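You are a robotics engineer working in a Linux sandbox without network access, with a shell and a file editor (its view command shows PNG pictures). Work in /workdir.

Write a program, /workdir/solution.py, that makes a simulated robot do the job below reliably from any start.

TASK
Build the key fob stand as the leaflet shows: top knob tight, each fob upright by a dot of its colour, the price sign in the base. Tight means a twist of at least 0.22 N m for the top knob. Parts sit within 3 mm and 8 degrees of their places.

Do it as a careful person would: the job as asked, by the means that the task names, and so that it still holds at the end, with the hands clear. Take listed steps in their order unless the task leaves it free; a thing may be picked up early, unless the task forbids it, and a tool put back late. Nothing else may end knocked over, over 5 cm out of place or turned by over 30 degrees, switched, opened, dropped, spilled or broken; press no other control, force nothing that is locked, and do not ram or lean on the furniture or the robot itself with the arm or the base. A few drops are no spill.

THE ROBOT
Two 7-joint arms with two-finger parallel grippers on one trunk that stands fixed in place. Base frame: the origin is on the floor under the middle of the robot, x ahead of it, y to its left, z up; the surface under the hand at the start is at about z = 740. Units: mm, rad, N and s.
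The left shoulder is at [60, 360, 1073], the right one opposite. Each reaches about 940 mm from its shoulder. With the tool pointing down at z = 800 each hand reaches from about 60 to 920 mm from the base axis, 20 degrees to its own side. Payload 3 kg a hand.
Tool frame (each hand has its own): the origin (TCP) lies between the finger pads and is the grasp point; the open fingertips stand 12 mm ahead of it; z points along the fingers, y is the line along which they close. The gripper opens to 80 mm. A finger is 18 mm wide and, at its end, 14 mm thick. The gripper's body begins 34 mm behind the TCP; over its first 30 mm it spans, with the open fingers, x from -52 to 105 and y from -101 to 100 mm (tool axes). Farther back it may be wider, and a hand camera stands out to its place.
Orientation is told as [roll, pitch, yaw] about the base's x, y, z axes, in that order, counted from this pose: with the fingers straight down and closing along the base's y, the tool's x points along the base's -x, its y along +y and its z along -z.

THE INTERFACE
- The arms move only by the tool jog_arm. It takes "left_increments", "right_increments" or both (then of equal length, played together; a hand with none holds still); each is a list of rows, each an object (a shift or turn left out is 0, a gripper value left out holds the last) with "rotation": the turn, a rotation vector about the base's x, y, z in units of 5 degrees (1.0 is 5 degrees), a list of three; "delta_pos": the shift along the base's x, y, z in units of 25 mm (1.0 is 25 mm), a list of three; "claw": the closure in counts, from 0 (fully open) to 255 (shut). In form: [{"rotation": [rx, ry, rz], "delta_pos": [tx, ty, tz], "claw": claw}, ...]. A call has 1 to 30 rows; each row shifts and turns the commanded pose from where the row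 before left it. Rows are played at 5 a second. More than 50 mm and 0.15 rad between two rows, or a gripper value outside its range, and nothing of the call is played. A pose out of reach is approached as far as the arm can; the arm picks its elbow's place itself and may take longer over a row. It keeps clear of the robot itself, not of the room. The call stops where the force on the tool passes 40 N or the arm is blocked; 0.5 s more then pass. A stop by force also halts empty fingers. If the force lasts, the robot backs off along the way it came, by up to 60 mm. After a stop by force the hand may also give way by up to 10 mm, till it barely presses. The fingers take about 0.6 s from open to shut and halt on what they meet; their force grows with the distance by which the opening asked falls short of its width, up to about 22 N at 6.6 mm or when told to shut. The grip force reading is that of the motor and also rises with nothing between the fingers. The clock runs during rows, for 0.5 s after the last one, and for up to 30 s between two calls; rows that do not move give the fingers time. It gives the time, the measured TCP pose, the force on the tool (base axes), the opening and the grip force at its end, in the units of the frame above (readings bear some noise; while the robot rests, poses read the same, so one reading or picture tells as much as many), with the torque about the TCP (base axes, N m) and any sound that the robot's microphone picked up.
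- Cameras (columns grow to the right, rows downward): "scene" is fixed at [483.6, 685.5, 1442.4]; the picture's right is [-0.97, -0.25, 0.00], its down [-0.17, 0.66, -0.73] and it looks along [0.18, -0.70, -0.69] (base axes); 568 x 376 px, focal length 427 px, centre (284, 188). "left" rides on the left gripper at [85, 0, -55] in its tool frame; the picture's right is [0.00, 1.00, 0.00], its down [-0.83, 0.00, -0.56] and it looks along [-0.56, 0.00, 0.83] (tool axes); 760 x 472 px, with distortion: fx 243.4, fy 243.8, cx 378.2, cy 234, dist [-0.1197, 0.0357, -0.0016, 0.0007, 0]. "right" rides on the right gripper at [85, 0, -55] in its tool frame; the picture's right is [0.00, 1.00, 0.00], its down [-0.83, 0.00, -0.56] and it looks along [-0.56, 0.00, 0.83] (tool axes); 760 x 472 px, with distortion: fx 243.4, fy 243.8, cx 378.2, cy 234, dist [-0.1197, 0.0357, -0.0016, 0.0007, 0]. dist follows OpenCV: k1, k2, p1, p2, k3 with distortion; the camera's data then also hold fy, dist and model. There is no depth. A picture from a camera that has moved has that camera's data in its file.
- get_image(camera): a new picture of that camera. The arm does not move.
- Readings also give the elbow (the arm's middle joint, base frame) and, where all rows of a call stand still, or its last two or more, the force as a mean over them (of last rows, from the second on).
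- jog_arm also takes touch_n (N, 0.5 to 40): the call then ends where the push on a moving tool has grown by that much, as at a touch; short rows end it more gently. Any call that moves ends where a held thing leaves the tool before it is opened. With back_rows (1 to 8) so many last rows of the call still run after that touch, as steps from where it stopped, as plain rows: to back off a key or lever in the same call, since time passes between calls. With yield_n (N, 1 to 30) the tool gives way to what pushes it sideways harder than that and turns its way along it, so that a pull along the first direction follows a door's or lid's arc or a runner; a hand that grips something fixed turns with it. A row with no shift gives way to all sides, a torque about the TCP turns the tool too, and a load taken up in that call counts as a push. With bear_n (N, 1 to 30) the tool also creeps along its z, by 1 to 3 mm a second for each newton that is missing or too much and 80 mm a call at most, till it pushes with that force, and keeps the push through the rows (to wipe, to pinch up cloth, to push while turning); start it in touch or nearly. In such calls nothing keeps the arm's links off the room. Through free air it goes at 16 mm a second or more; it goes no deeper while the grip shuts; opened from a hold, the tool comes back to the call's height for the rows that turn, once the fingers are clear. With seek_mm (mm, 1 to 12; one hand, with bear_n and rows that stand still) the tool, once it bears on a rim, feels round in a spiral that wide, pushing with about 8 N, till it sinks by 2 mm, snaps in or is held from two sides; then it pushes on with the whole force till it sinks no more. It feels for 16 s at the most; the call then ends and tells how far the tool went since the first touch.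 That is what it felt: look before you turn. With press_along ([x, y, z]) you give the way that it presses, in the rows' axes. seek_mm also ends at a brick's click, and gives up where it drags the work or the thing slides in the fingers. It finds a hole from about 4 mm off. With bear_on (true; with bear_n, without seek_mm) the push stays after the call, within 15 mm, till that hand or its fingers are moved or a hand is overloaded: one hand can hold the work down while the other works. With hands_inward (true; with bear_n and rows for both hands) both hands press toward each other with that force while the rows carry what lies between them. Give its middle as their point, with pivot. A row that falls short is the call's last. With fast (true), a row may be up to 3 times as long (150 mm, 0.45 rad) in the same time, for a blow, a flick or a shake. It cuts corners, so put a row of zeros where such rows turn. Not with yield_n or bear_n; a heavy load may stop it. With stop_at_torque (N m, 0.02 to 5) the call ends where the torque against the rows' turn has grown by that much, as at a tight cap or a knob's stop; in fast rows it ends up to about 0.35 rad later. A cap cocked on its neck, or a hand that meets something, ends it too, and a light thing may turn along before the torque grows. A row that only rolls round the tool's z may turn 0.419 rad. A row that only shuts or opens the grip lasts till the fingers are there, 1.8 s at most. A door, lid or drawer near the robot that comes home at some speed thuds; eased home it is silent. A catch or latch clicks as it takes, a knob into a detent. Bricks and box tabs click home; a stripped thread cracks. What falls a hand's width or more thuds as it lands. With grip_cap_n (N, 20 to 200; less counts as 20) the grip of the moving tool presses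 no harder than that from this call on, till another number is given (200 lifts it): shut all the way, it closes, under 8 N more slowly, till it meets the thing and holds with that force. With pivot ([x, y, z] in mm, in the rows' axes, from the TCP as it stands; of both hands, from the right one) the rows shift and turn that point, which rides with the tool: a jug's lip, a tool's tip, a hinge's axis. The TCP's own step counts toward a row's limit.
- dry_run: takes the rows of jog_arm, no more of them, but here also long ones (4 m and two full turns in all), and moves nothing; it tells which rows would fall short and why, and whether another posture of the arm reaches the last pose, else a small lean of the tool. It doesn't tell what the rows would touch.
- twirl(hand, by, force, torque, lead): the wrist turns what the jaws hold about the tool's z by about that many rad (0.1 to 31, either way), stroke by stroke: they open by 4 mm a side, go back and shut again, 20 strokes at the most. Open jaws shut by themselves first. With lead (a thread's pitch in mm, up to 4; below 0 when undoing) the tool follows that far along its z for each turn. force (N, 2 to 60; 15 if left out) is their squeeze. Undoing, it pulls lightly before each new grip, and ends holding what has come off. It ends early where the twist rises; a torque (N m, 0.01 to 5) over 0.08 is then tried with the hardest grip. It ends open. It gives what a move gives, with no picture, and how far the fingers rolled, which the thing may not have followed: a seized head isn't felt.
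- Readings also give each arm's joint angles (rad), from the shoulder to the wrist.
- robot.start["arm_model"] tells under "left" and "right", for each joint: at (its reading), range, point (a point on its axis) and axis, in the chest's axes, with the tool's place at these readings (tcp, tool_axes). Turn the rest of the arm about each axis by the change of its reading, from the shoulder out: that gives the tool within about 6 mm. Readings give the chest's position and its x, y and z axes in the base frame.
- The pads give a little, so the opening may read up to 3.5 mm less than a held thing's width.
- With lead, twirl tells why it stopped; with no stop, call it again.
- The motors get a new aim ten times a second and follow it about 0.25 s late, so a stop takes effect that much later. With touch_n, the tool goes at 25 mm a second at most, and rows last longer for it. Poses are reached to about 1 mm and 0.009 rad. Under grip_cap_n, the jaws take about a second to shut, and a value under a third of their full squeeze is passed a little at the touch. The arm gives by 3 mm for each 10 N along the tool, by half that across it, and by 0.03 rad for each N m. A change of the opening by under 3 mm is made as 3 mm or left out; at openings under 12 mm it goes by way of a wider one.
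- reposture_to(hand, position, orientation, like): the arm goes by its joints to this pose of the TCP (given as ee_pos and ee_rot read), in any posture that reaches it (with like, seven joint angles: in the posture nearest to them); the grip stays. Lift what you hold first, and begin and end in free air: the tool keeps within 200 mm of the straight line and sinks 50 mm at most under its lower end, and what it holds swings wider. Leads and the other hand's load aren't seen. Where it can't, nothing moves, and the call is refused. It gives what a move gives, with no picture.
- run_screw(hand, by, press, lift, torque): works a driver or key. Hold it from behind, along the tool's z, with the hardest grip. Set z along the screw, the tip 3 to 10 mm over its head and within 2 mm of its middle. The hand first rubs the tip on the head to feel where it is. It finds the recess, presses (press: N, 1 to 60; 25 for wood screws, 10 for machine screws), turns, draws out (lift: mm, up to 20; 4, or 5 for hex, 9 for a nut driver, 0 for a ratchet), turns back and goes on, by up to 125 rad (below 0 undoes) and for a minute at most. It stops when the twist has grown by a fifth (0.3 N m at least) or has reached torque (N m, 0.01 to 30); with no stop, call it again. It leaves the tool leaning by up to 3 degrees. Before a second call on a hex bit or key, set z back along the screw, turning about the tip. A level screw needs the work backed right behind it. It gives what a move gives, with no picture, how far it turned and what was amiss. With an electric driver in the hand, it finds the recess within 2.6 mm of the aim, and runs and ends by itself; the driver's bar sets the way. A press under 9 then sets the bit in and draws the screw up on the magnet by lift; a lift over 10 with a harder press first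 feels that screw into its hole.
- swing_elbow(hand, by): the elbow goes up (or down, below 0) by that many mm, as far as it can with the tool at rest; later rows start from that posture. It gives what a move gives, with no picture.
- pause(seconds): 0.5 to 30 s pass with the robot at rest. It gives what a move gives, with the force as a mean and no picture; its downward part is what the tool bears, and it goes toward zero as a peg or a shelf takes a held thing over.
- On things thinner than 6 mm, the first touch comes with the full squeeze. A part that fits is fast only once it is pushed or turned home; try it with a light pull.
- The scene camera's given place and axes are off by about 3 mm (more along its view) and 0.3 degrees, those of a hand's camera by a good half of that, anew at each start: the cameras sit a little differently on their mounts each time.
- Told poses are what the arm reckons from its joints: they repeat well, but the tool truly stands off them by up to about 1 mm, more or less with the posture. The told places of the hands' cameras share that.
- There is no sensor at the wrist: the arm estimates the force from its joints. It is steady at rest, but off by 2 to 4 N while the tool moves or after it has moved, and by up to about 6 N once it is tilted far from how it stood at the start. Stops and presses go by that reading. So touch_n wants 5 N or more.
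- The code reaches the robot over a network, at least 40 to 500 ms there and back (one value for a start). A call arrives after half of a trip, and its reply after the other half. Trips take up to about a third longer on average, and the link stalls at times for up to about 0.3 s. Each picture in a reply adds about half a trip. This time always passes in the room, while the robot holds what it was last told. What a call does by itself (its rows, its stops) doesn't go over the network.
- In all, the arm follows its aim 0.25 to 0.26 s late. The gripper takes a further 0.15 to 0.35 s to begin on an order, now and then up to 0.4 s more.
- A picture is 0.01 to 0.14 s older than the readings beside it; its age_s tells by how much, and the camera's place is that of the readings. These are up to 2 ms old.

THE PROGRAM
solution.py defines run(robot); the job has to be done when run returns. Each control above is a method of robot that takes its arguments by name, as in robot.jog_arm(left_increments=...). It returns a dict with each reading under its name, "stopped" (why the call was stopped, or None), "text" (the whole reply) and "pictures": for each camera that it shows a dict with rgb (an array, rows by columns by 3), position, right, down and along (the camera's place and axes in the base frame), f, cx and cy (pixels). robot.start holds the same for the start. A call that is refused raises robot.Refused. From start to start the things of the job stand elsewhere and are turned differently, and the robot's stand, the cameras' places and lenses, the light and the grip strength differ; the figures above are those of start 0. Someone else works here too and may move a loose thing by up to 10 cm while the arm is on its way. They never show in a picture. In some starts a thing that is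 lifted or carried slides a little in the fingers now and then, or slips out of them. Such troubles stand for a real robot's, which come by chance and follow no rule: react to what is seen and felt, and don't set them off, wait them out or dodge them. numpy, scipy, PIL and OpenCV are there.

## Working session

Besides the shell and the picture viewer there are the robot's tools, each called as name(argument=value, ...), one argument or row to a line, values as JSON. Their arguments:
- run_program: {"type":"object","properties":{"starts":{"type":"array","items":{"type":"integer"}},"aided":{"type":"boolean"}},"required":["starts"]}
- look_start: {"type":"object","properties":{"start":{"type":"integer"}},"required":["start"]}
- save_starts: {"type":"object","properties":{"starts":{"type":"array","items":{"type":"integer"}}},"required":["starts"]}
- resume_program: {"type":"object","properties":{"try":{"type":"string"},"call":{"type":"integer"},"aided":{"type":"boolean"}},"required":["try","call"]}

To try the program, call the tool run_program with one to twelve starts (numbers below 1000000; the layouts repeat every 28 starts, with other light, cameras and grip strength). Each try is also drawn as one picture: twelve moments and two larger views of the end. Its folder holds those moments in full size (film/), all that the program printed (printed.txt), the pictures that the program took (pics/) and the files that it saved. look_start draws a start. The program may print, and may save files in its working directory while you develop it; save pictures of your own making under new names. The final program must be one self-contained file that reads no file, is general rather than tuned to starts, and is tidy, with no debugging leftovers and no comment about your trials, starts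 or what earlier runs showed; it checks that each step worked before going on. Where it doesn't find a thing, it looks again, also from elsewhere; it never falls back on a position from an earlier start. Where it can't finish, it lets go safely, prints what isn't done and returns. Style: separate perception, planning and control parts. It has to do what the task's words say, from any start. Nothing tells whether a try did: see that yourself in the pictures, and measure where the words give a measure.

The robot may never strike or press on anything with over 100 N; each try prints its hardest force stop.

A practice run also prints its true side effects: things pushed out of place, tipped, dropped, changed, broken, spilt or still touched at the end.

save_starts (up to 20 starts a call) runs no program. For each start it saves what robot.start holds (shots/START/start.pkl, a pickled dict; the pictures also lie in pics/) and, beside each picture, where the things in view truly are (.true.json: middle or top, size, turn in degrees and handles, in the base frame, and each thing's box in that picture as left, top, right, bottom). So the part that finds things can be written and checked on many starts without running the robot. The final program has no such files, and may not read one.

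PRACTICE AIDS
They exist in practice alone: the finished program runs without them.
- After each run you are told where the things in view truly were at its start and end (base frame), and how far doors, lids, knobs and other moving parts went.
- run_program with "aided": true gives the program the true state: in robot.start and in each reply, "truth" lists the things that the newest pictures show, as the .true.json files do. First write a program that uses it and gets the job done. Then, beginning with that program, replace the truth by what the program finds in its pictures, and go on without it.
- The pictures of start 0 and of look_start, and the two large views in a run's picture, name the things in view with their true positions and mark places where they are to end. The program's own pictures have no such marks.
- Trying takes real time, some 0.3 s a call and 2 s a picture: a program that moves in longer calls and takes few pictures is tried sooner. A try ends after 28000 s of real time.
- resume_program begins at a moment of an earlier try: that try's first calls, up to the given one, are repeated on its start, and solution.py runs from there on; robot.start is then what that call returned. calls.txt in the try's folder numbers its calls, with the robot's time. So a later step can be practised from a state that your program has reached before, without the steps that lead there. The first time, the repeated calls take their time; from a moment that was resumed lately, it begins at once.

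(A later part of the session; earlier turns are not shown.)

```bash
cd /workdir && cat src/c_planning.py
```

```text
# =============================================================================
# Planning
# =============================================================================

TOOL_DOWN = np.diag([-1.0, 1.0, -1.0, 1.0])
FINGER_ROOM = 14.0      # the fingers open this much wider than what they take
UPRIGHT_REACH = 780.0   # from the shoulder, of an upright tool at the height of the knob
LOOSE_HEIGHT = 66.0     # an empty hand stays this high, as loose parts may have been moved
LIMB_RADIUS = 57.0      # room for the forearm around its middle
TIP_CLEARANCE = 0.5     # of the fingertips over what a thin part lies on
WARINESS, STAND_MOVE_COST, RELAY_COST, DEAD_END_COST = 8.0, 30.0, 25.0, 150.0
STAND_LIFT = 12.0
STAND_SWEEP = 165.0     # free radius that the base needs to turn about its post


def tool_pose(position, yaw=0.0, pitch=0.0):
    """With a positive pitch the hand leans so that its camera is on top."""
    return shift(*position) @ turn("z", yaw) @ turn("y", pitch) @ TOOL_DOWN


def tip_depth(pitch):
    """How far the fingertips reach below the TCP."""
    return 12 * abs(np.cos(np.radians(pitch))) + 9 * abs(np.sin(np.radians(pitch)))


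def lean_of(poses):
    """The shortest rotation from straight down to the way that the tool points."""
    pointing = poses[..., :3, 2]
    angle = np.arccos(np.clip(-pointing[..., 2:], -1, 1))
    return Rotation.from_rotvec(unit(np.cross(-UP, pointing)) * angle)


def at_least(pose, height):
    return raised(pose, max(height - pose[2, 3], 0))


def excess(value, start, scale):
    return (np.maximum(value - start, 0) / scale) ** 2


def ticks(first, second, spacing, below, above):
    """Evenly spaced values that take in the two given, and go on below and above them."""
    low, high = sorted((first, second))
    return np.r_[low - np.arange(below, 0, -spacing), np.linspace(low, high, int((high - low) / spacing) + 2),
                 high + np.arange(spacing, above + 1, spacing)]


def cheapest_way(costs, travel_costs, start, end):
    """The cheapest way from cell to cell of a grid; steps along its first two axes cost extra."""
    costs, travel_costs = np.float32(costs), np.float32(travel_costs)
    to_go, news = np.full_like(costs, np.inf), 0.0
    to_go[end] = 0
    while news < to_go[start]:
        in_place = ndimage.minimum_filter(to_go, (1, 1, 3, 3))
        better = costs + np.minimum(in_place, ndimage.minimum_filter(in_place, (3, 3, 1, 1)) + travel_costs)
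        news, to_go = better[better < to_go].min(initial=np.inf), np.minimum(to_go, better)
    steps = np.array(sorted(itertools.product((-1, 0, 1), repeat=4), key=np.count_nonzero))
    way = [start]
    while way[-1] != end:
        around = np.clip(way[-1] + steps, 0, np.array(costs.shape) - 1)
        way.append(tuple(around[np.argmin(to_go[tuple(around.T)] + travel_costs[way[-1]] * steps[:, :2].any(1))]))
    return np.array(way)


def thinned(spots, costs, count):
    """The cheapest spots that lie well apart."""
    chosen = []
    for spot in spots[np.argsort(costs)]:
        if len(chosen) < count and all(length(spot - other) > 45 for other in chosen):
            chosen.append(spot)
    return chosen


class Reach:
    """The posture that an arm takes for a tool pose with its elbow up, and ways between poses."""
    UPPER_ARM, FOREARM, FOREARM_KINK, WRIST_OFFSET, TOOL_LENGTH = 326.6, 392.8, np.radians(12.1), 88.0, 207.0

    def __init__(self, shoulder):
        self.shoulder = shoulder
        self.easy_yaw = -45.0 * np.sign(shoulder[1])

    def posture(self, poses):
        """The strain of each pose (infinite where it is out of reach) and points along the forearm."""
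        pointing = poses[:, :3, 2]
        flange = poses[:, :3, 3] - self.TOOL_LENGTH * pointing
        offset = ahead = lean_of(poses).apply(unit((flange - self.shoulder) * (1, 1, 0)))
        for _ in range(6):
            wrist = flange - self.WRIST_OFFSET * offset
            span = wrist - self.shoulder
            stretch = length(span)
            corner = (self.FOREARM ** 2 + stretch ** 2 - self.UPPER_ARM ** 2) / (2 * self.FOREARM * stretch)
            slope = np.arcsin(span[:, 2] / stretch) - np.arccos(np.clip(corner, -1, 1)) - self.FOREARM_KINK
            forearm = np.cos(slope)[:, None] * unit(span * (1, 1, 0)) + np.outer(np.sin(slope), UP)
            aside = forearm - (forearm * pointing).sum(1, keepdims=True) * pointing
            forward = (unit(aside) * ahead).sum(1)
            offset = unit(offset + unit(np.where(forward > -0.3, 1, -1)[:, None] * aside + 0.15 * ahead))
        camera_side = -poses[:, :3, 0]
        yaw = np.arctan2((np.cross(camera_side, offset) * pointing).sum(1), (camera_side * offset).sum(1))
        roll = np.abs(wrap(np.degrees(yaw) - self.easy_yaw))
        spare = self.UPPER_ARM + self.FOREARM - stretch
        strain = (excess(-spare, -45, 25) + excess(roll, 90, 60)
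                  + np.minimum(excess(-length(aside), -0.5, 0.2) + excess(-forward, -0.4, 0.4), 4))
        strain[(spare < 4) | (roll > 155) | (pointing[:, 2] > -0.4)] = np.inf
        inward = np.cross(pointing, offset) * np.sign(self.shoulder[1])     # the forearm bulges to this side
        limb = ([flange] + [wrist - back * forearm for back in range(0, 300, 40)]
                + [wrist - back * forearm + bulge * inward for back, bulge in ((0, 70), (60, 62), (120, 45))])
        return strain, np.stack(limb, 1)

    def coordinates(self, pose):
        """Position, lean and yaw; the yaw is counted so that the wrist's limit lies at its ends."""
        lean = lean_of(pose)
        easy = bearing(pose[:3, 3] - self.shoulder) + self.easy_yaw
        yaw = bearing(lean.inv().apply(-pose[:3, 0]))
        return np.r_[pose[:3, 3], lean.as_rotvec(degrees=True), easy + wrap(yaw - easy)]

    @staticmethod
    def pose(coordinates):
        return motion(coordinates[:6]) @ tool_pose((0, 0, 0), coordinates[6])

    @staticmethod
    def swing(change):
        return length(change[3:6]) + abs(change[6])

    def between(self, start, end, stride, swing=7.5, eased=False):
        """Poses from one pose to another, at most `stride` mm and `swing` degrees apart."""
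        first, change = self.coordinates(start), self.coordinates(end) - self.coordinates(start)
        count = max(length(change[:3]) / stride, self.swing(change) / swing)
        if count < 1e-3:
            return []
        speeds = np.ones(int(np.ceil(count)))
        if eased and count > 0.3:
            speeds = np.r_[0.2, 0.6, speeds[1:], 0.6, 0.2]
        steps = first + np.outer(np.cumsum(speeds) / speeds.sum(), change)
        return [self.pose(step) for step in steps]


class Terrain:
    """A height map of all that stands on the table."""

    def __init__(self, bodies, clutter):
        self.known, self.clutter, self._maps = [], list(clutter), {}
        for body in bodies:
            for points in (apply(body.pose, solid.surface(8)) for solid in body.solids if not solid.is_mark):
                self.known.append((outline(points), points[:, 2].max()))

    def heights(self, margin, cluttered):
        if (margin, cluttered) not in self._maps:
            heights = np.full(np.diff(WORK_AREA)[::2].astype(int), TABLE_Z, np.float32)
            for corners, top in sorted(self.known + self.clutter * cluttered, key=lambda patch: patch[1]):
                cells = [np.int32(np.round(8 * (corners - WORK_AREA[::2])[:, ::-1]))]
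                cv2.fillPoly(heights, cells, float(top), shift=3)
                if margin:
                    cv2.polylines(heights, cells, True, float(top), int(2 * margin), shift=3)
            self._maps[margin, cluttered] = heights
        return self._maps[margin, cluttered]

    def depth(self, points, margin, cluttered=True):
        """How deep each set of points sticks in things that are grown sideways by the margin."""
        heights = self.heights(margin, cluttered)
        rows, columns = (np.clip((points[..., axis] + (0.5 - WORK_AREA[2 * axis])).astype(int), 0, size - 1)
                         for axis, size in enumerate(heights.shape))
        return (heights[rows, columns] - points[..., 2]).max(-1)


@lru_cache
def hand_points(opening, spacing):
    return make_hand(opening).surface(spacing)


@dataclass(eq=False)
class Seat:
    """A place for a part on its host, or on the table."""
    host: Body
    local: np.ndarray
    entry: float = 0.0      # this far above its seat the part begins to engage
    slides: bool = False    # on the post it may slide the rest of the way by itself
    steady: bool = True     # the part stays there as it is put
    cost: float = 0.0
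    way_out: tuple = ()     # poses by which the open hand lets the part down from there

    def pose(self, above=0.0):
        """On a host it is upright, and in line with the point of entry."""
        if not self.host:
            return raised(self.local, above)
        return raised(levelled(self.host.pose @ self.local @ shift(z=self.entry)), above - self.entry)

    def holds(self, part):
        offset = part.pose[:3, 3] - self.pose()[:3, 3]
        return not part.tipped and length(offset[:2]) < 3 and -KNOB_THREAD - 3 < offset[2] < 3


@dataclass(eq=False)
class Hold:
    """A way for the fingers to hold a part."""
    pose: np.ndarray        # of the tool, in the part's frame
    width: float
    cost: float = 0.0
    final: bool = True      # it serves for setting the part in its seat
    shallow: bool = False   # the fingertips go down to what the part lies on
    room: float = FINGER_ROOM

    @property
    def opening(self):
        return min(self.width + self.room, 80)


@dataclass
class Transfer:
    """One way for one arm to take a part to a seat."""
    cost: float
    side: str
    part: Body
    hold: Hold
    seat: Seat
    twin: np.ndarray        # the part's turn on its seat
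    drop: float = 0.0       # how far above the seat it has to be let go

    @property
    def hides_seat(self):
        return "tier" in self.part.name and bool(self.seat.host)

    def pick_pose(self):
        return self.part.pose @ self.hold.pose

    def place_pose(self):
        return self.seat.pose(self.drop) @ self.twin @ self.hold.pose

    def ready_pose(self):
        """Where the tool holds the part just above its seat."""
        clearance = STUD_TOP - POST_TOP + 10 if self.seat.slides else 15
        return raised(self.place_pose(), self.seat.entry - self.drop + clearance)


class Tipping:
    """A tier pivots about its far edge: while low, with its rim on one finger; while steep, pinched by both."""
    PINCH_ANGLES = (38, 51, 64, 77, 90)

    def __init__(self, tier, heading, finger):
        self.tier, self.heading, self.finger, self.radius = tier, heading, finger, tier.radius

    def tier_pose(self, angle, push=12):
        """The finger pushes the tier along a little, so as not to lose it."""
        ground = shift(*self.tier.middle[:2], self.tier.middle[2] - self.tier.height / 2) @ turn("z", self.heading)
        return ground @ shift(-self.radius - push) @ turn("y", -angle) @ shift(self.radius)

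    def grip(self, depth, angle=90, opening=DISC_THICKNESS):
        """The rim lies this far up the lower finger, which meets the tier's axis at this angle."""
        return (shift(self.radius) @ turn("y", angle) @ tool_pose((0, 0, 0), -90 * self.finger)
                @ shift(0, -self.finger * opening / 2, depth - 12))

    def low_way(self):
        """From beside the tier to where the fingers can shut on it."""
        flat, low, play = np.degrees(np.arcsin(np.array([7, 19, 16]) / self.radius))
        steep = self.PINCH_ANGLES[0]
        stages = (flat, 23, -10), (flat, 23, 5), (low, 90 - steep, 12), (steep - play, 90 - steep, 12)
        return [self.tier_pose(angle, push) @ self.grip(7, angle + lean, 80) for angle, lean, push in stages]

    def steep_way(self):
        return [self.tier_pose(angle) @ self.grip(4) for angle in self.PINCH_ANGLES]

    def deep_hold(self, spin=np.eye(4)):
        return Hold(spin @ self.grip(24), DISC_THICKNESS, room=80)

    def seat(self):
        return Seat(None, self.tier_pose(self.PINCH_ANGLES[0]), steady=False,
                    way_out=tuple(raised(pose, 3) for pose in self.low_way()[-2::-1]))


def twins(part):
    """The turns after which a part looks the same."""
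    spins = [turn("z", angle) for angle in np.arange(0, 360, part.symmetry or 15)]
    return np.array(spins + [spin @ end_for_end(part) for spin in spins] * part.reversible)


def holds_for(part):
    """The holds for a part, leaving out their twins. One that has tipped over needs more of them."""
    width, point = part.grip_width, part.grip_height * UP
    pitches = (-24, -22, -27, -18, -45) if part.flat else (0, 15, 30, 38, 45, -15, -30)
    yaws = (0,) if part.flat else np.arange(0, part.symmetry or 15, 15)
    holds = [Hold(tool_pose(point, yaw, pitch), width, abs(pitch) / 150) for yaw in yaws for pitch in pitches]
    if not part.tipped or len(yaws) > 1:
        return holds
    if not part.reversible:
        holds += [replace(hold, pose=end_for_end(part) @ hold.pose, final=False) for hold in holds]
    half_thickness, side_top = part.solids[0].half[0], part.solids[0].frame[2, 3] + part.solids[0].half[2]

    def standoff(pitch):
        return np.sign(pitch) * max(tip_depth(90 - pitch) + (TIP_CLEARANCE if part.flat else 4) - half_thickness, 0)

    for pitch, room in itertools.product((-40, *range(-135, -29, 15), *range(30, 136, 15)), (FINGER_ROOM, 6)):
        for height in (side_top - (2 if part.flat else 8), side_top / 2):
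            final = -45 <= pitch < 0 and height != side_top / 2
            holds.append(Hold(tool_pose((standoff(pitch), 0, height), 0, pitch), width, 1 + 3 * (room < FINGER_ROOM),
                              final, part.flat, room))
    if part.flat:
        holds += [Hold(tool_pose(point, 0, pitch), width, 0.5, pitch == -35) for pitch in (-35, *range(-90, 91, 30))]
        holds += [Hold(tool_pose(side_top * 0.7 * UP, 90, pitch) @ shift(z=-10), 2 * half_thickness, 6, False)
                  for pitch in range(0, 360, 30)]
    lengthwise = shift(z=part.height / 2) @ turn("x", 90)
    pitches = (*range(-135, -44, 15), *range(45, 136, 15))
    return holds + [Hold(lengthwise @ tool_pose((standoff(pitch), 0, 0), 0, pitch), part.height, 5, False, part.flat)
                    for pitch in pitches if part.flat or abs(pitch) == 90]


def resting_attitudes(part, may_lie):
    """Attitudes in which to set a part down, and whether it stays so. From a steep one it falls flat."""
    headings = np.arange(0, part.symmetry or 1, 15)
    attitudes = [] if part.flat else [(turn("z", heading), True) for heading in headings]
    if part.flat or may_lie and not part.symmetry:
        slants = [turn("z", 68 * side) if part.flat else turn("y", 20 * side) for side in (0, -1, 1)]
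        for heading, slant in itertools.product(range(0, 360, 20), slants):
            attitude = turn("z", heading) @ turn("y", 90) @ slant @ shift(z=-part.height / 2)
< truncated lines 313-516 >
...d, key=lambda way: way[0])]

    def way_back(self, transfer):
        """The transfer that puts the part back where it is now, unless it has tipped over."""
        part, host = transfer.part, self.bench.host_of(transfer.part)
        seat = Seat(host, inverse(host.pose) @ part.pose, self.lift(part) - 6) if host else Seat(None, part.pose)
        return None if part.tipped else replace(transfer, seat=seat, twin=np.eye(4), drop=0.0)

    def way_down(self, side, part, hold):
        """The transfer that sets a held part down on a free spot nearby, in an attitude that suits the hold."""
        as_it_is = shift(*-np.r_[part.middle[:2], part.surface(4)[:, 2].min()]) @ part.pose
        seats = self.table_seats(part, resting_attitudes(part, True) + [(as_it_is, False)])
        if not seats:
            return None
        costs = self.rate_seats(part, hold, seats, self.terrain(part))[0][side]
        transfers = [Transfer(cost + 3 * (not seat.steady) + 2 * (tilt(seat.local) > 6), side, part, hold, seat, twin)
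                     for seat, row in zip(seats, costs) for twin, cost in zip(twins(part), row) if np.isfinite(cost)]
        for transfer in transfers:
            offset, spin = step_between(part.pose @ hold.pose, transfer.place_pose())
            transfer.cost += length(offset) / 150 + length(spin) / 90
        return min(transfers, key=lambda transfer: transfer.cost, default=None)

    def lift(self, part):
        """How far a part has to rise straight up to come free."""
        host = self.bench.host_of(part)
        return 6.0 + (max(Terrain([host], []).depth(part.pose[None, :3, 3], 3), 0) if host else 0.0)

    def headroom(self, side, poses, opening, margin):
        """How far the empty hand could sink from each pose and still keep the margin from all things."""
        terrain, swept = self.terrain(), placed(poses, hand_points(round(opening), 12))
        return -np.max([terrain.depth(swept, margin) + margin - 2, TABLE_Z + LOOSE_HEIGHT - swept[..., 2].min(1),
                        terrain.depth(self.reach[side].posture(poses)[1], 80, False) + 65], 0)

    def route(self, side, start, end, opening):
        """Corners of a way for the empty hand: up, across at the least safe height, and down."""
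        way = np.array([start] + self.reach[side].between(start, end, 15, 6))
        height = (way[:, 2, 3] - self.headroom(side, way, opening, 14)).max()
        return [at_least(start, height), at_least(end, height), end]

    def carry_route(self, transfer, start):
        """Poses, a row apart, that keep the part low and over bare table, where a fall does least harm."""
        part, reach, terrain = transfer.part, self.reach[transfer.side], self.terrain(transfer.part)
        first, last = reach.coordinates(start), reach.coordinates(transfer.ready_pose())
        xs, ys = (ticks(first[axis], last[axis], 20, 160, 160) for axis in (0, 1))
        zs = ticks(first[2], last[2], 15, 0, 210)
        attitudes = np.linspace(first[3:], last[3:], int(reach.swing(last - first) / 8) + 2)
        spots = np.stack(np.meshgrid(xs, ys, zs[0], indexing="ij"), -1).reshape(-1, 3)
        hand = hand_points(round(transfer.hold.width), 12)
        load = apply(inverse(part.pose @ transfer.hold.pose), part.surface(12))
        costs = []
        for attitude in (reach.pose(np.r_[0, 0, 0, angles]) for angles in attitudes):
            poses = np.array([attitude] * len(spots))
            poses[:, :3, 3] = spots
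            strain, limb = reach.posture(poses)
            swept = placed(poses, np.vstack([hand - 4 * attitude[2, :3], load]))
            tight = np.maximum(terrain.depth(swept, 6, False) + 2,
                               terrain.depth(limb, LIMB_RADIUS, False) + LIMB_RADIUS)
            easy = np.maximum(terrain.depth(swept, 25), terrain.depth(limb, 80, False) + 60)
            easy += np.clip(5 + easy / 5, 4, 12)
            costs.append(np.minimum(strain / 30, 300)[:, None]
                         + 300 * (zs - zs[0] < tight[:, None]) + 15 * (zs - zs[0] < easy[:, None]))
        falls = np.maximum(zs - first[2] + apply(start, load)[:, 2].min() - TABLE_Z, 0)
        costs = (np.array(costs) * (1 + falls / 300)).transpose(1, 2, 0).reshape(len(xs), len(ys), len(zs), -1)
        harm = self.harm(spots, terrain, part.solids[0].half[0]).reshape(len(xs), len(ys))
        risk = np.dstack([(0.5 + fall / 60) * (0.1 + ndimage.gaussian_filter(harm, 1.3 + fall / 80, mode="nearest"))
                          for fall in falls])[..., None].repeat(len(attitudes), 3)
        cells = [(*(np.abs(values - value).argmin() for values, value in zip((xs, ys, zs), end)), index)
                 for end, index in ((first, 0), (last, len(attitudes) - 1))]
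        # A part that falls while it travels sideways is likelier to tip over; a flat one tips anyway.
        x, y, z, attitude = cheapest_way(costs + risk * (0.7 if part.flat else 0.15),
                                         risk * (0.3 if part.flat else 0.85), *cells).T
        way = np.vstack([np.c_[xs[x], ys[y], zs[z], attitudes[attitude]], last])
        return [reach.pose(step) for step in ndimage.convolve1d(way, (0.25, 0.5, 0.25), 0, mode="nearest")]

    def harm(self, spots, terrain, radius):
        """How bad it is if a thing of that radius falls on each spot."""
        heights = terrain.depth(spots[:, None] * (1, 1, 0), round(radius) + 8) - TABLE_Z
        beyond = -np.array([cv2.pointPolygonTest(self.bench.table, tuple(spot[:2]), True) for spot in spots])
        return 0.25 * (heights > 0) + 1.0 * (heights > BASE_THICKNESS + 3) + np.clip((beyond - 10) / 15, 0, 4)

    def hover(self, pose, *openings):
        """The lowest pose straight above this one at which the hand is clear of everything."""
        hand = np.vstack([hand_points(round(opening), 6) for opening in openings])
        return raised(pose, np.clip(self.terrain().depth(apply(pose, hand), 12, False) + 8, 25, 70))

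    def viewpoint(self, side, target, aside=0.0, back=110.0, above=120.0):
        """A pose from which that hand's camera looks down on the target; for a far one the hand leans."""
        reach = self.reach[side]
        frame = shift(*target) @ turn("z", bearing(target - reach.shoulder))
        leans = np.arange(0, 46, 5)
        poses = np.array([frame @ turn("y", -lean) @ turn("z", aside) @ tool_pose((-back, 0, above)) for lean in leans])
        for _ in range(2):
            poses[:, 2, 3] -= np.minimum(self.headroom(side, poses, 80, 25), 0)
        return poses[np.argmin(reach.posture(poses)[0] + leans / 8)]

    def rack_side(self):
        return min(self.reach, key=lambda side: length(self.reach[side].shoulder - self.bench.rack.middle))

    def knob_in_reach(self):
        post = self.bench.base.middle
        return any(length((post - reach.shoulder)[:2]) < UPRIGHT_REACH for reach in self.reach.values())

    def knob_holds(self, goal, pitches=(0, -20, -30)):
        """Arms and holds for carrying the stand to the goal by its knob, the best first. It turns clockwise."""
        base, knob, rated = self.bench.base, self.bench.knob, []
        point = apply(knob.pose, knob.grip_height * UP)
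        clockwise = wrap(bearing(base.pose[:3, 0]) - bearing(goal[:3, 0]) - 170) + 170
        for (side, reach), pitch in itertools.product(self.reach.items(), pitches):
            pose = tool_pose(point, bearing(point - reach.shoulder) + reach.easy_yaw + clockwise / 2, pitch)
            hold = Hold(inverse(levelled(base.pose)) @ pose, knob.grip_width)
            ends = np.array([pose, goal @ hold.pose])
            cost = reach.posture(raised(ends, 30))[0].max() + np.max(self.wariness(side, ends))
            rated.append((cost - pitch / 8 + 0.2 * (side != self.rack_side()), side, hold))
        return [(side, hold) for cost, side, hold in sorted(rated, key=lambda one: one[0]) if cost < WARINESS]

    def post_holds(self, goal):
        """Arms and holds for carrying the base to the goal by its post, the best first."""
        base = self.bench.base
        grips = np.array([tool_pose(base.grip_height * UP, yaw, pitch)
                          for yaw in range(0, 360, 90) for pitch in range(-45, 50, 15)])
        terrain = Terrain([body for body in self.bench.bodies if body is not base], self.bench.clutter)
        here, there = (self.rate(pose @ grips, 28, terrain) for pose in (base.pose, goal))
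        rated = [(cost, side, Hold(grip, base.grip_width))
                 for side in here for cost, grip in zip(here[side] + there[side], grips)]
        return [(side, hold) for cost, side, hold in sorted(rated, key=lambda one: one[0]) if np.isfinite(cost)]

    def free_spots(self, spots, terrain, room, inset):
        """Which spots have this free radius and lie this far within the table."""
        inside = np.array([cv2.pointPolygonTest(self.bench.table, tuple(spot), True) for spot in spots])
        return (inside > inset) & (terrain.depth(np.c_[spots, np.full(len(spots), TABLE_Z)][:, None], room) <= 0)

    def table_seats(self, part, attitudes):
        """Free places for the part on the table; roomy ones that both arms reach are best."""
        terrain = self.terrain(part)
        spots = np.mgrid[slice(*WORK_AREA[:2], 10), slice(*WORK_AREA[2:], 10)].reshape(2, -1).T
        spots = spots[self.free_spots(spots, terrain, part.radius + 15, min(part.radius, 40))]
        costs = np.max([length(spots - reach.shoulder[:2]) for reach in self.reach.values()], 0)
        for room in (75, 110):
            costs -= 60 * self.free_spots(spots, terrain, room, 40)
        return [Seat(None, shift(*spot, TABLE_Z) @ attitude, steady=steady)
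                for spot in thinned(spots, costs, 8) for attitude, steady in attitudes]

    def stand_spots(self, room, inset=110):
        """Spots for the post that have this free radius and a free way to them, the handiest first."""
        base, terrain = self.bench.base, self.terrain(self.bench.base)
        here = base.pose[:2, 3]
        spots = here + np.mgrid[-250:251:10, -300:301:10].reshape(2, -1).T
        inset = min(inset, cv2.pointPolygonTest(self.bench.table, tuple(here), True) - 1)
        spots = spots[self.free_spots(spots, terrain, room, inset)]
        ways = np.array([shift(*(spot - here)) for spot in spots]).reshape(-1, 4, 4)
        points = np.vstack([body.surface(12) for body in base.family() if body.pose[2, 3] < TABLE_Z + 50])
        free = terrain.depth(placed(ways, points), 10) < 4
        for share in np.linspace(0.1, 0.9, 9):
            free &= terrain.depth(placed(np.eye(4) + share * (ways - np.eye(4)), points), 3) < 4
        spots = spots[free]
        distances = {side: length(spots - reach.shoulder[:2]) for side, reach in self.reach.items()}
        costs = (2 * excess(np.minimum(*distances.values()), UPRIGHT_REACH - 28, 25) + length(spots - here) / 150
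                 + excess(distances[self.rack_side()], 700, 120))
        return thinned(spots, costs, 24)

    def assembly_cost(self, parts):
        """What it would take to put these parts on the post where it stands now."""
        starts, total = [part.pose for part in parts], 0.0
        for part in parts:
            seat = stack_seat(self.bench, part)
            costs = [transfer.cost for transfer in self.transfers(part, [seat])]
            total += min(costs or [RELAY_COST + self.pick_cost(part), DEAD_END_COST])
            part.move_to(seat.pose())
        for part, start in zip(parts, starts):
            part.move_to(start)
        return total + (not self.knob_in_reach()) * (10 if len(parts) > 2 else 2 * DEAD_END_COST)

    def better_spot(self, parts):
        """A spot to which the base should go before these parts are put on its post, or None."""
        base, start = self.bench.base, self.bench.base.pose
        easy = any(transfer.cost < 5 for transfer in self.transfers(parts[0], [stack_seat(self.bench, parts[0])]))
        if len(parts) < 2 or easy and (len(parts) > 2 or self.knob_in_reach()):
            return None
        best, least = None, self.assembly_cost(parts) - 2
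        for count, spot in enumerate(self.stand_spots(0)):
            if count >= 8 and least < DEAD_END_COST - 2:
                break
            base.move_to(shift(*(spot - start[:2, 3])) @ start)
            cost = self.assembly_cost(parts)
            if cost < least and self.post_holds(start):
                best, least = spot, cost
        base.move_to(start)
        return best

    def stand_goal(self, part, groups):
        """A pose for the stand at which this part, and most of those after it, can go to their seats; or None."""
        base, start = self.bench.base, self.bench.base.pose
        spots = sorted(self.stand_spots(STAND_SWEEP),
                       key=lambda spot: not self.knob_holds(shift(*(spot - start[:2, 3])) @ start, (0,)))
        moves = [(spot, self.stand_turn(spot, groups)) for spot in spots[:1] if not part.tipped]
        moves += [(spot, angle) for spot in spots[:3] for angle in range(0, 286, 40)]
        moves += [(spot, 0) for spot in self.stand_spots(0)]
        best, least = None, self.outlook(part, groups[0]) - 1
        if least == np.inf:
            moves += [(spot, 0) for spot in self.stand_spots(0, 60)]
        goals = [shift(*spot, TABLE_Z) @ turn("z", bearing(start[:3, 0]) - angle) for spot, angle in moves]
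        for goal in list(filter(self.knob_holds, goals)):
            base.move_to(goal)
            cost = self.outlook(part, groups[0])
            if cost < least:
                best, least = base.pose, cost
                if cost < STAND_MOVE_COST and not part.tipped:
                    break
        base.move_to(start)
        return best

    def stand_turn(self, spot, groups):
        """The clockwise turn at that spot that brings most of the next seats within easy reach."""
        base = self.bench.base
        side = self.rack_side()
        start, grip, best = base.pose, tool_pose(self.bench.fobs[0].grip_height * UP, 180, -24), []
        for angle in range(0, 286, 15):
            base.move_to(shift(*spot, TABLE_Z) @ turn("z", bearing(start[:3, 0]) - angle))
            terrain, gain = self.terrain(), -angle / 720
            for seats in groups:
                places = [seat.pose()[:3, 3] for seat in seats]
                poses = np.array([shift(*place) @ turn("z", bearing(place - base.middle)) @ grip for place in places])
                strain, limb = self.reach[side].posture(poses)
                easy = (strain < 4.5) & (terrain.depth(limb, LIMB_RADIUS, False) < -LIMB_RADIUS - 2)
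                easy &= np.isfinite(self.reach[side].posture(shift(*12 * unit(base.middle - self.reach[side].shoulder))
                                                             @ poses)[0])
                gain += (1 - strain[easy] / 20).sum()
                if not easy.all():
                    break
            best.append((gain, angle))
        base.move_to(start)
        return max(best)[1]
```

```bash
cd /workdir && sed -n 312,518p src/c_planning.py
```

```text
            attitude = turn("z", heading) @ turn("y", 90) @ slant @ shift(z=-part.height / 2)
            lowest = apply(attitude @ inverse(part.pose), part.surface(4))[:, 2].min()
            attitudes.append((raised(attitude, -lowest), slant is slants[0]))
    return attitudes


def stack_seat(bench, part):
    foot = BASE_THICKNESS + sum(below.height for below in bench.stack[:bench.stack.index(part)])
    if part is bench.knob:
        return Seat(bench.base, shift(z=foot + KNOB_THREAD), STUD_TOP - foot - KNOB_THREAD)
    return Seat(bench.base, shift(z=foot), POST_TOP - foot, slides=True)


def all_seats(bench):
    """The seats for each kind of part."""
    seats = {part.name: [stack_seat(bench, part)] for part in bench.stack}
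    for colour, (tier, distance, _, first) in FOB_PLACES.items():
        slot = shift(distance, 0, DISC_THICKNESS - SLOT_DEPTH)
        seats[f"{colour} fob"] = [Seat(bench.named(tier), turn("z", angle) @ slot, SLOT_DEPTH)
                                  for angle in range(first, 360, 90)]
    return seats | {"sign": [Seat(bench.base, SIGN_SLOT, SLOT_DEPTH)]}


class Planner:
    """Chooses arms, grips, ways and places from what is known of the bench."""

    def __init__(self, bench, shoulders):
        self.bench = bench
        self.reach = {side: Reach(shoulder) for side, shoulder in shoulders.items()}
        self.failures = []

    def terrain(self, without=None):
        return Terrain(self.bench.besides(without), self.bench.clutter)

    def avoid(self, side, pose):
        self.failures.append((side, pose, self.bench.base.pose))

    def wariness(self, side, poses):
        """The cost of poses like those that have failed with the stand where it is now; none gets a third try."""
        def alike(first, second):
            return ((length(first[..., :3, 3] - second[:3, 3]) < 15)
                    & ((first[..., :3, :3] * second[:3, :3]).sum((-1, -2)) > 1 + 2 * np.cos(np.radians(10))))

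        count = sum(alike(poses, pose) for one, pose, stand in self.failures
                    if one == side and alike(stand, self.bench.base.pose))
        return np.where(count > 1, np.inf, WARINESS * count)

    def rate(self, poses, opening, terrain, rise=40.0, slant=0.4):
        """For each arm, the cost of working at each pose and above it; infinite where it cannot."""
        costs = {side: np.full(poses.shape[:-2], np.inf) for side in self.reach}
        usable = (poses[..., 2, 2] < -0.4) & (np.abs(poses[..., 2, 1]) < slant)
        if not usable.any():
            return costs
        poses = poses[usable]
        hand = placed(poses, hand_points(opening, 8))
        crowding = sum(np.clip((terrain.depth(hand, margin) + 4) / 12, 0, 1) * weight
                       for margin, weight in ((4, 4.0), (12, 1.5), (25, 0.7)))
        crowding[terrain.depth(hand, 0, False) >= 0] = np.inf
        in_table = TABLE_Z - hand[..., 2].min(1)
        close = np.isfinite(crowding) & (terrain.depth(hand, 4, False) > np.maximum(in_table + 0.1, -4))
        overlap = terrain.depth(placed(poses[close], hand_points(opening, 2.5)), 0, False)
        crowding[close] += np.where(overlap < 0, excess(overlap, -3, 2), np.inf)
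        for side, reach in self.reach.items():
            strain, limb = reach.posture(poses)
            nearest = terrain.depth(limb, LIMB_RADIUS, False)
            squeeze = (np.where(nearest > -LIMB_RADIUS, np.inf, excess(nearest, -85, 15))
                       + 2.0 * (terrain.depth(limb, 80) > -65) + 1.0 * (terrain.depth(limb, 115) > -65))
            strain = np.maximum(strain, reach.posture(raised(poses, rise))[0])
            costs[side][usable] = crowding + squeeze + strain + self.wariness(side, poses)
        return costs

    def rate_seats(self, part, hold, seats, terrain):
        """For each arm, seat and twin, the cost of letting go there; and how far the part then has to slide."""
        poses = np.array([seat.pose() for seat in seats])[:, None] @ twins(part) @ hold.pose
        drops = np.zeros(poses.shape[:2])
        for index, seat in enumerate(seats):
            if seat.slides:
                hand = placed(poses[index], hand_points(hold.opening, 6))
                drops[index] = np.maximum(terrain.depth(hand, 4, False) + 6, 0)
        poses[..., 2, 3] += drops
        engaged = drops <= np.array([[max(seat.entry - 15, 0)] for seat in seats])
        falls = np.where(engaged, excess(drops, 40, 75) * part.delicacy, np.inf)
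        return {side: costs + falls for side, costs in self.rate(poses, hold.opening, terrain, 60).items()}, drops

    def transfers(self, part, seats):
        """The ways to take the part to one of the seats, the best first."""
        terrain, turns, found = self.terrain(part), twins(part), []
        for hold in holds_for(part):
            grips = turns @ hold.pose
            picks = self.rate(part.pose @ grips, hold.opening, terrain) if hold.final or not seats[0].host else {}
            if not np.isfinite(list(picks.values())).any():
                continue
            places, drops = self.rate_seats(part, hold, seats, terrain)
            for side, (index, seat) in itertools.product(picks, enumerate(seats)):
                swings = bearing((seat.pose() @ grips)[:, :3, 1]) - bearing((part.pose @ grips)[:, None, :3, 1])
                costs = picks[side][:, None] + places[side][index] + hold.cost + seat.cost + np.abs(wrap(swings)) / 400
                pick, place = divmod(np.argmin(costs), len(turns))
                if np.isfinite(costs[pick, place]):
                    found.append(Transfer(costs[pick, place], side, part, replace(hold, pose=grips[pick]), seat,
                                          turns[place] @ inverse(turns[pick]), drops[index, place]))
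        return sorted(found, key=lambda transfer: transfer.cost)

    def prospects(self, part, poses, seats):
        """The cost of taking the part from each pose to a seat; one out of reach can be brought into reach."""
        terrain, least = self.terrain(part), np.full(len(poses), np.inf)
        for hold in (hold for hold in holds_for(part) if hold.final):
            places, _ = self.rate_seats(part, hold, seats, terrain)
            grips = np.array(poses)[:, None] @ twins(part) @ hold.pose
            for side, picks in self.rate(grips, hold.opening, terrain).items():
                least = np.minimum(least, picks.min(1) + hold.cost + min(places[side].min(), STAND_MOVE_COST))
        return least

    def pick_cost(self, part):
        """The cost of taking the part up in any way at all."""
        terrain = self.terrain(part)
        rated = [self.rate(part.pose @ twins(part) @ hold.pose, hold.opening, terrain) for hold in holds_for(part)]
        return min(costs[side].min() for costs in rated for side in costs)

    def outlook(self, part, seats):
        """Like the prospect from where the part is, but finite as long as it can be taken up."""
        prospect = self.prospects(part, [part.pose], seats)[0]
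        return prospect if np.isfinite(prospect) else 3 * STAND_MOVE_COST + self.pick_cost(part)

    def relays(self, part, seats):
        """Ways to set the part down on the table so that it is easier to take on from there, the best first."""
        if part.flat and not part.tipped:
            return []
        stops = self.table_seats(part, resting_attitudes(part, part.tipped))
        now, *prospects = self.prospects(part, [part.pose] + [stop.pose() for stop in stops], seats)
        for stop, prospect in zip(stops, prospects):
            stop.cost = prospect if stop.steady else DEAD_END_COST / 2
        stops = sorted((stop for stop in stops if stop.cost < now - 3), key=lambda stop: stop.cost)
        batches = filter(None, (stops[:12], stops[12::3], stops[13::3], stops[14::3]))
        return next(filter(None, (self.transfers(part, batch) for batch in batches)), [])

    def tippings(self, tier, terrain):
        """For each arm, the ways in which it can tip a tier where it lies, each after its cost."""
        tippings = [Tipping(tier, heading, finger) for heading in range(0, 360, 20) for finger in (-1, 1)]
        ways = np.array([one.low_way() + one.steep_way()[2::2] for one in tippings])
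        ends = np.array([one.tier_pose(0, 25)[:2, 3] for one in tippings])
        free = self.free_spots(ends, terrain, tier.radius, -tier.radius / 2)
        return {side: [(cost, one) for cost, one, room in zip(costs.max(1), tippings, free) if room and cost < np.inf]
                for side, costs in self.rate(ways, 80, terrain, 20, 0.85).items()}

    def turnovers(self, tier):
        """Ways to right a tier, the best first: cost, arm, and how to tip it up and down."""
        found = [(first + second - abs(wrap(up.heading - down.heading)) / 200, side, up, down)
                 for side, rated in self.tippings(tier, self.terrain(tier)).items()
                 for (first, up), (second, down) in itertools.product(rated, rated) if up.finger != down.finger]
        return sorted(found, key=lambda way: way[0])

    def letdowns(self, tier):
        """Ways to take a leaning tier by its rim and let it down on a free spot, the best first."""
        terrain, spins, found = self.terrain(tier), np.array([turn("z", angle) for angle in range(0, 360, 5)]), []
        picks = {}
        for finger, side in itertools.product((-1, 1), self.reach):
            grips = tier.pose @ Tipping(tier, 0, finger).deep_hold(spins).pose
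            costs = np.max([self.rate(grips, opening, terrain, slant=0.7)[side] for opening in (20, 50, 80)], 0)
            off_balance = 25 * grips[:, 2, 0] ** 2
            picks[finger, side] = min(zip(costs + off_balance, spins), key=lambda one: one[0])
        for seat in self.table_seats(tier, [(np.eye(4), True)]):
            for side, rated in self.tippings(replace(tier, pose=seat.pose()), terrain).items():
                for cost, down in rated:
                    pick, spin = picks[down.finger, side]
                    found.append(Transfer(cost + pick, side, tier, down.deep_hold(spin), down.seat(), inverse(spin)))
        return sorted((transfer for transfer in found if transfer.cost < np.inf), key=lambda transfer: transfer.cost)

    def pulls(self, part, terrain):
        """Offsets by which a lying part can slide to a free spot, the handiest first."""
        pulls = np.array([np.outer(range(20, 200, 10), turn("z", heading)[:3, 0]) for heading in range(0, 360, 10)])
        pulls = pulls[np.minimum.accumulate(terrain.depth(pulls[:, :, None] + part.surface(12), 3) < 4, 1)]
        pulls = pulls[terrain.depth((pulls[:, None] + part.surface(12)) * (1, 1, 0), 6) <= TABLE_Z, :2]
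        pulls = pulls[self.free_spots(part.middle[:2] + pulls, terrain, 0, -35 if part.flat else 20)]
        spots = part.middle[:2] + pulls
        costs = np.min([length(spots - reach.shoulder[:2]) for reach in self.reach.values()], 0) + 0.7 * length(pulls)
        for room, inset in ((32, -35), (45, -35), (45, 10)):
            costs -= 100 * self.free_spots(spots, terrain, room, inset)
        return thinned(pulls, costs, 16)

    def drags(self, part, seats):
        """Ways to pull a part with the fingertips to where it is easier to take, the best first: arm, hold and pull."""
        def ease():
            return (self.turnovers(part) + [(np.inf,)])[0][0] if part.overturned else self.outlook(part, seats)

        start, plate, surface, terrain, found = part.pose, part.solids[0], part.surface(4), self.terrain(part), []
        normal, centre = (start @ plate.frame)[:3, [plate.half.argmin(), 3]].T
        if abs(normal[2]) < 0.7 or not (part.flat or "tier" in part.name):
            return []
        level = raised(righted(part, start, square=True), part.height)
        now, off_centre = ease(), (np.median(plate.half) - 10) * (not part.overturned)
        for pull in self.pulls(part, terrain):
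            part.move_to(self.bench.resting(part, shift(*pull) @ level, np.inf)[0])
            point, then = centre + off_centre * np.cross(normal, np.cross(np.r_[unit(pull), 0], normal)), ease()
            point[2] = surface[length(surface[:, :2] - point[:2]) < 16, 2].max()
            presses = np.array([tool_pose(point + (tip_depth(pitch) + TIP_CLEARANCE) * UP, yaw, pitch)
                                for yaw in range(0, 360, 15) for pitch in (0, -20, 20, -30, 35, 45)])
            # A hand that leans to reach far may have room for only a share of the way.
            for share in (1, 0.6, 0.3) if then < now else ():
                for side, costs in self.rate(np.array([presses, shift(*share * pull) @ presses]), 0, terrain).items():
                    cost, press = min(zip(costs.max(0), presses), key=lambda one: one[0])
                    if np.isfinite(cost):
                        hold = Hold(inverse(start) @ press, 0, shallow=True, room=0)
                        found.append((cost + then + length(pull) / 100 - 10 * share, side, hold, share * pull))
        part.move_to(start)
        return [way[1:] for way in sorted(found, key=lambda way: way[0])]

    def way_back(self, transfer):
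```

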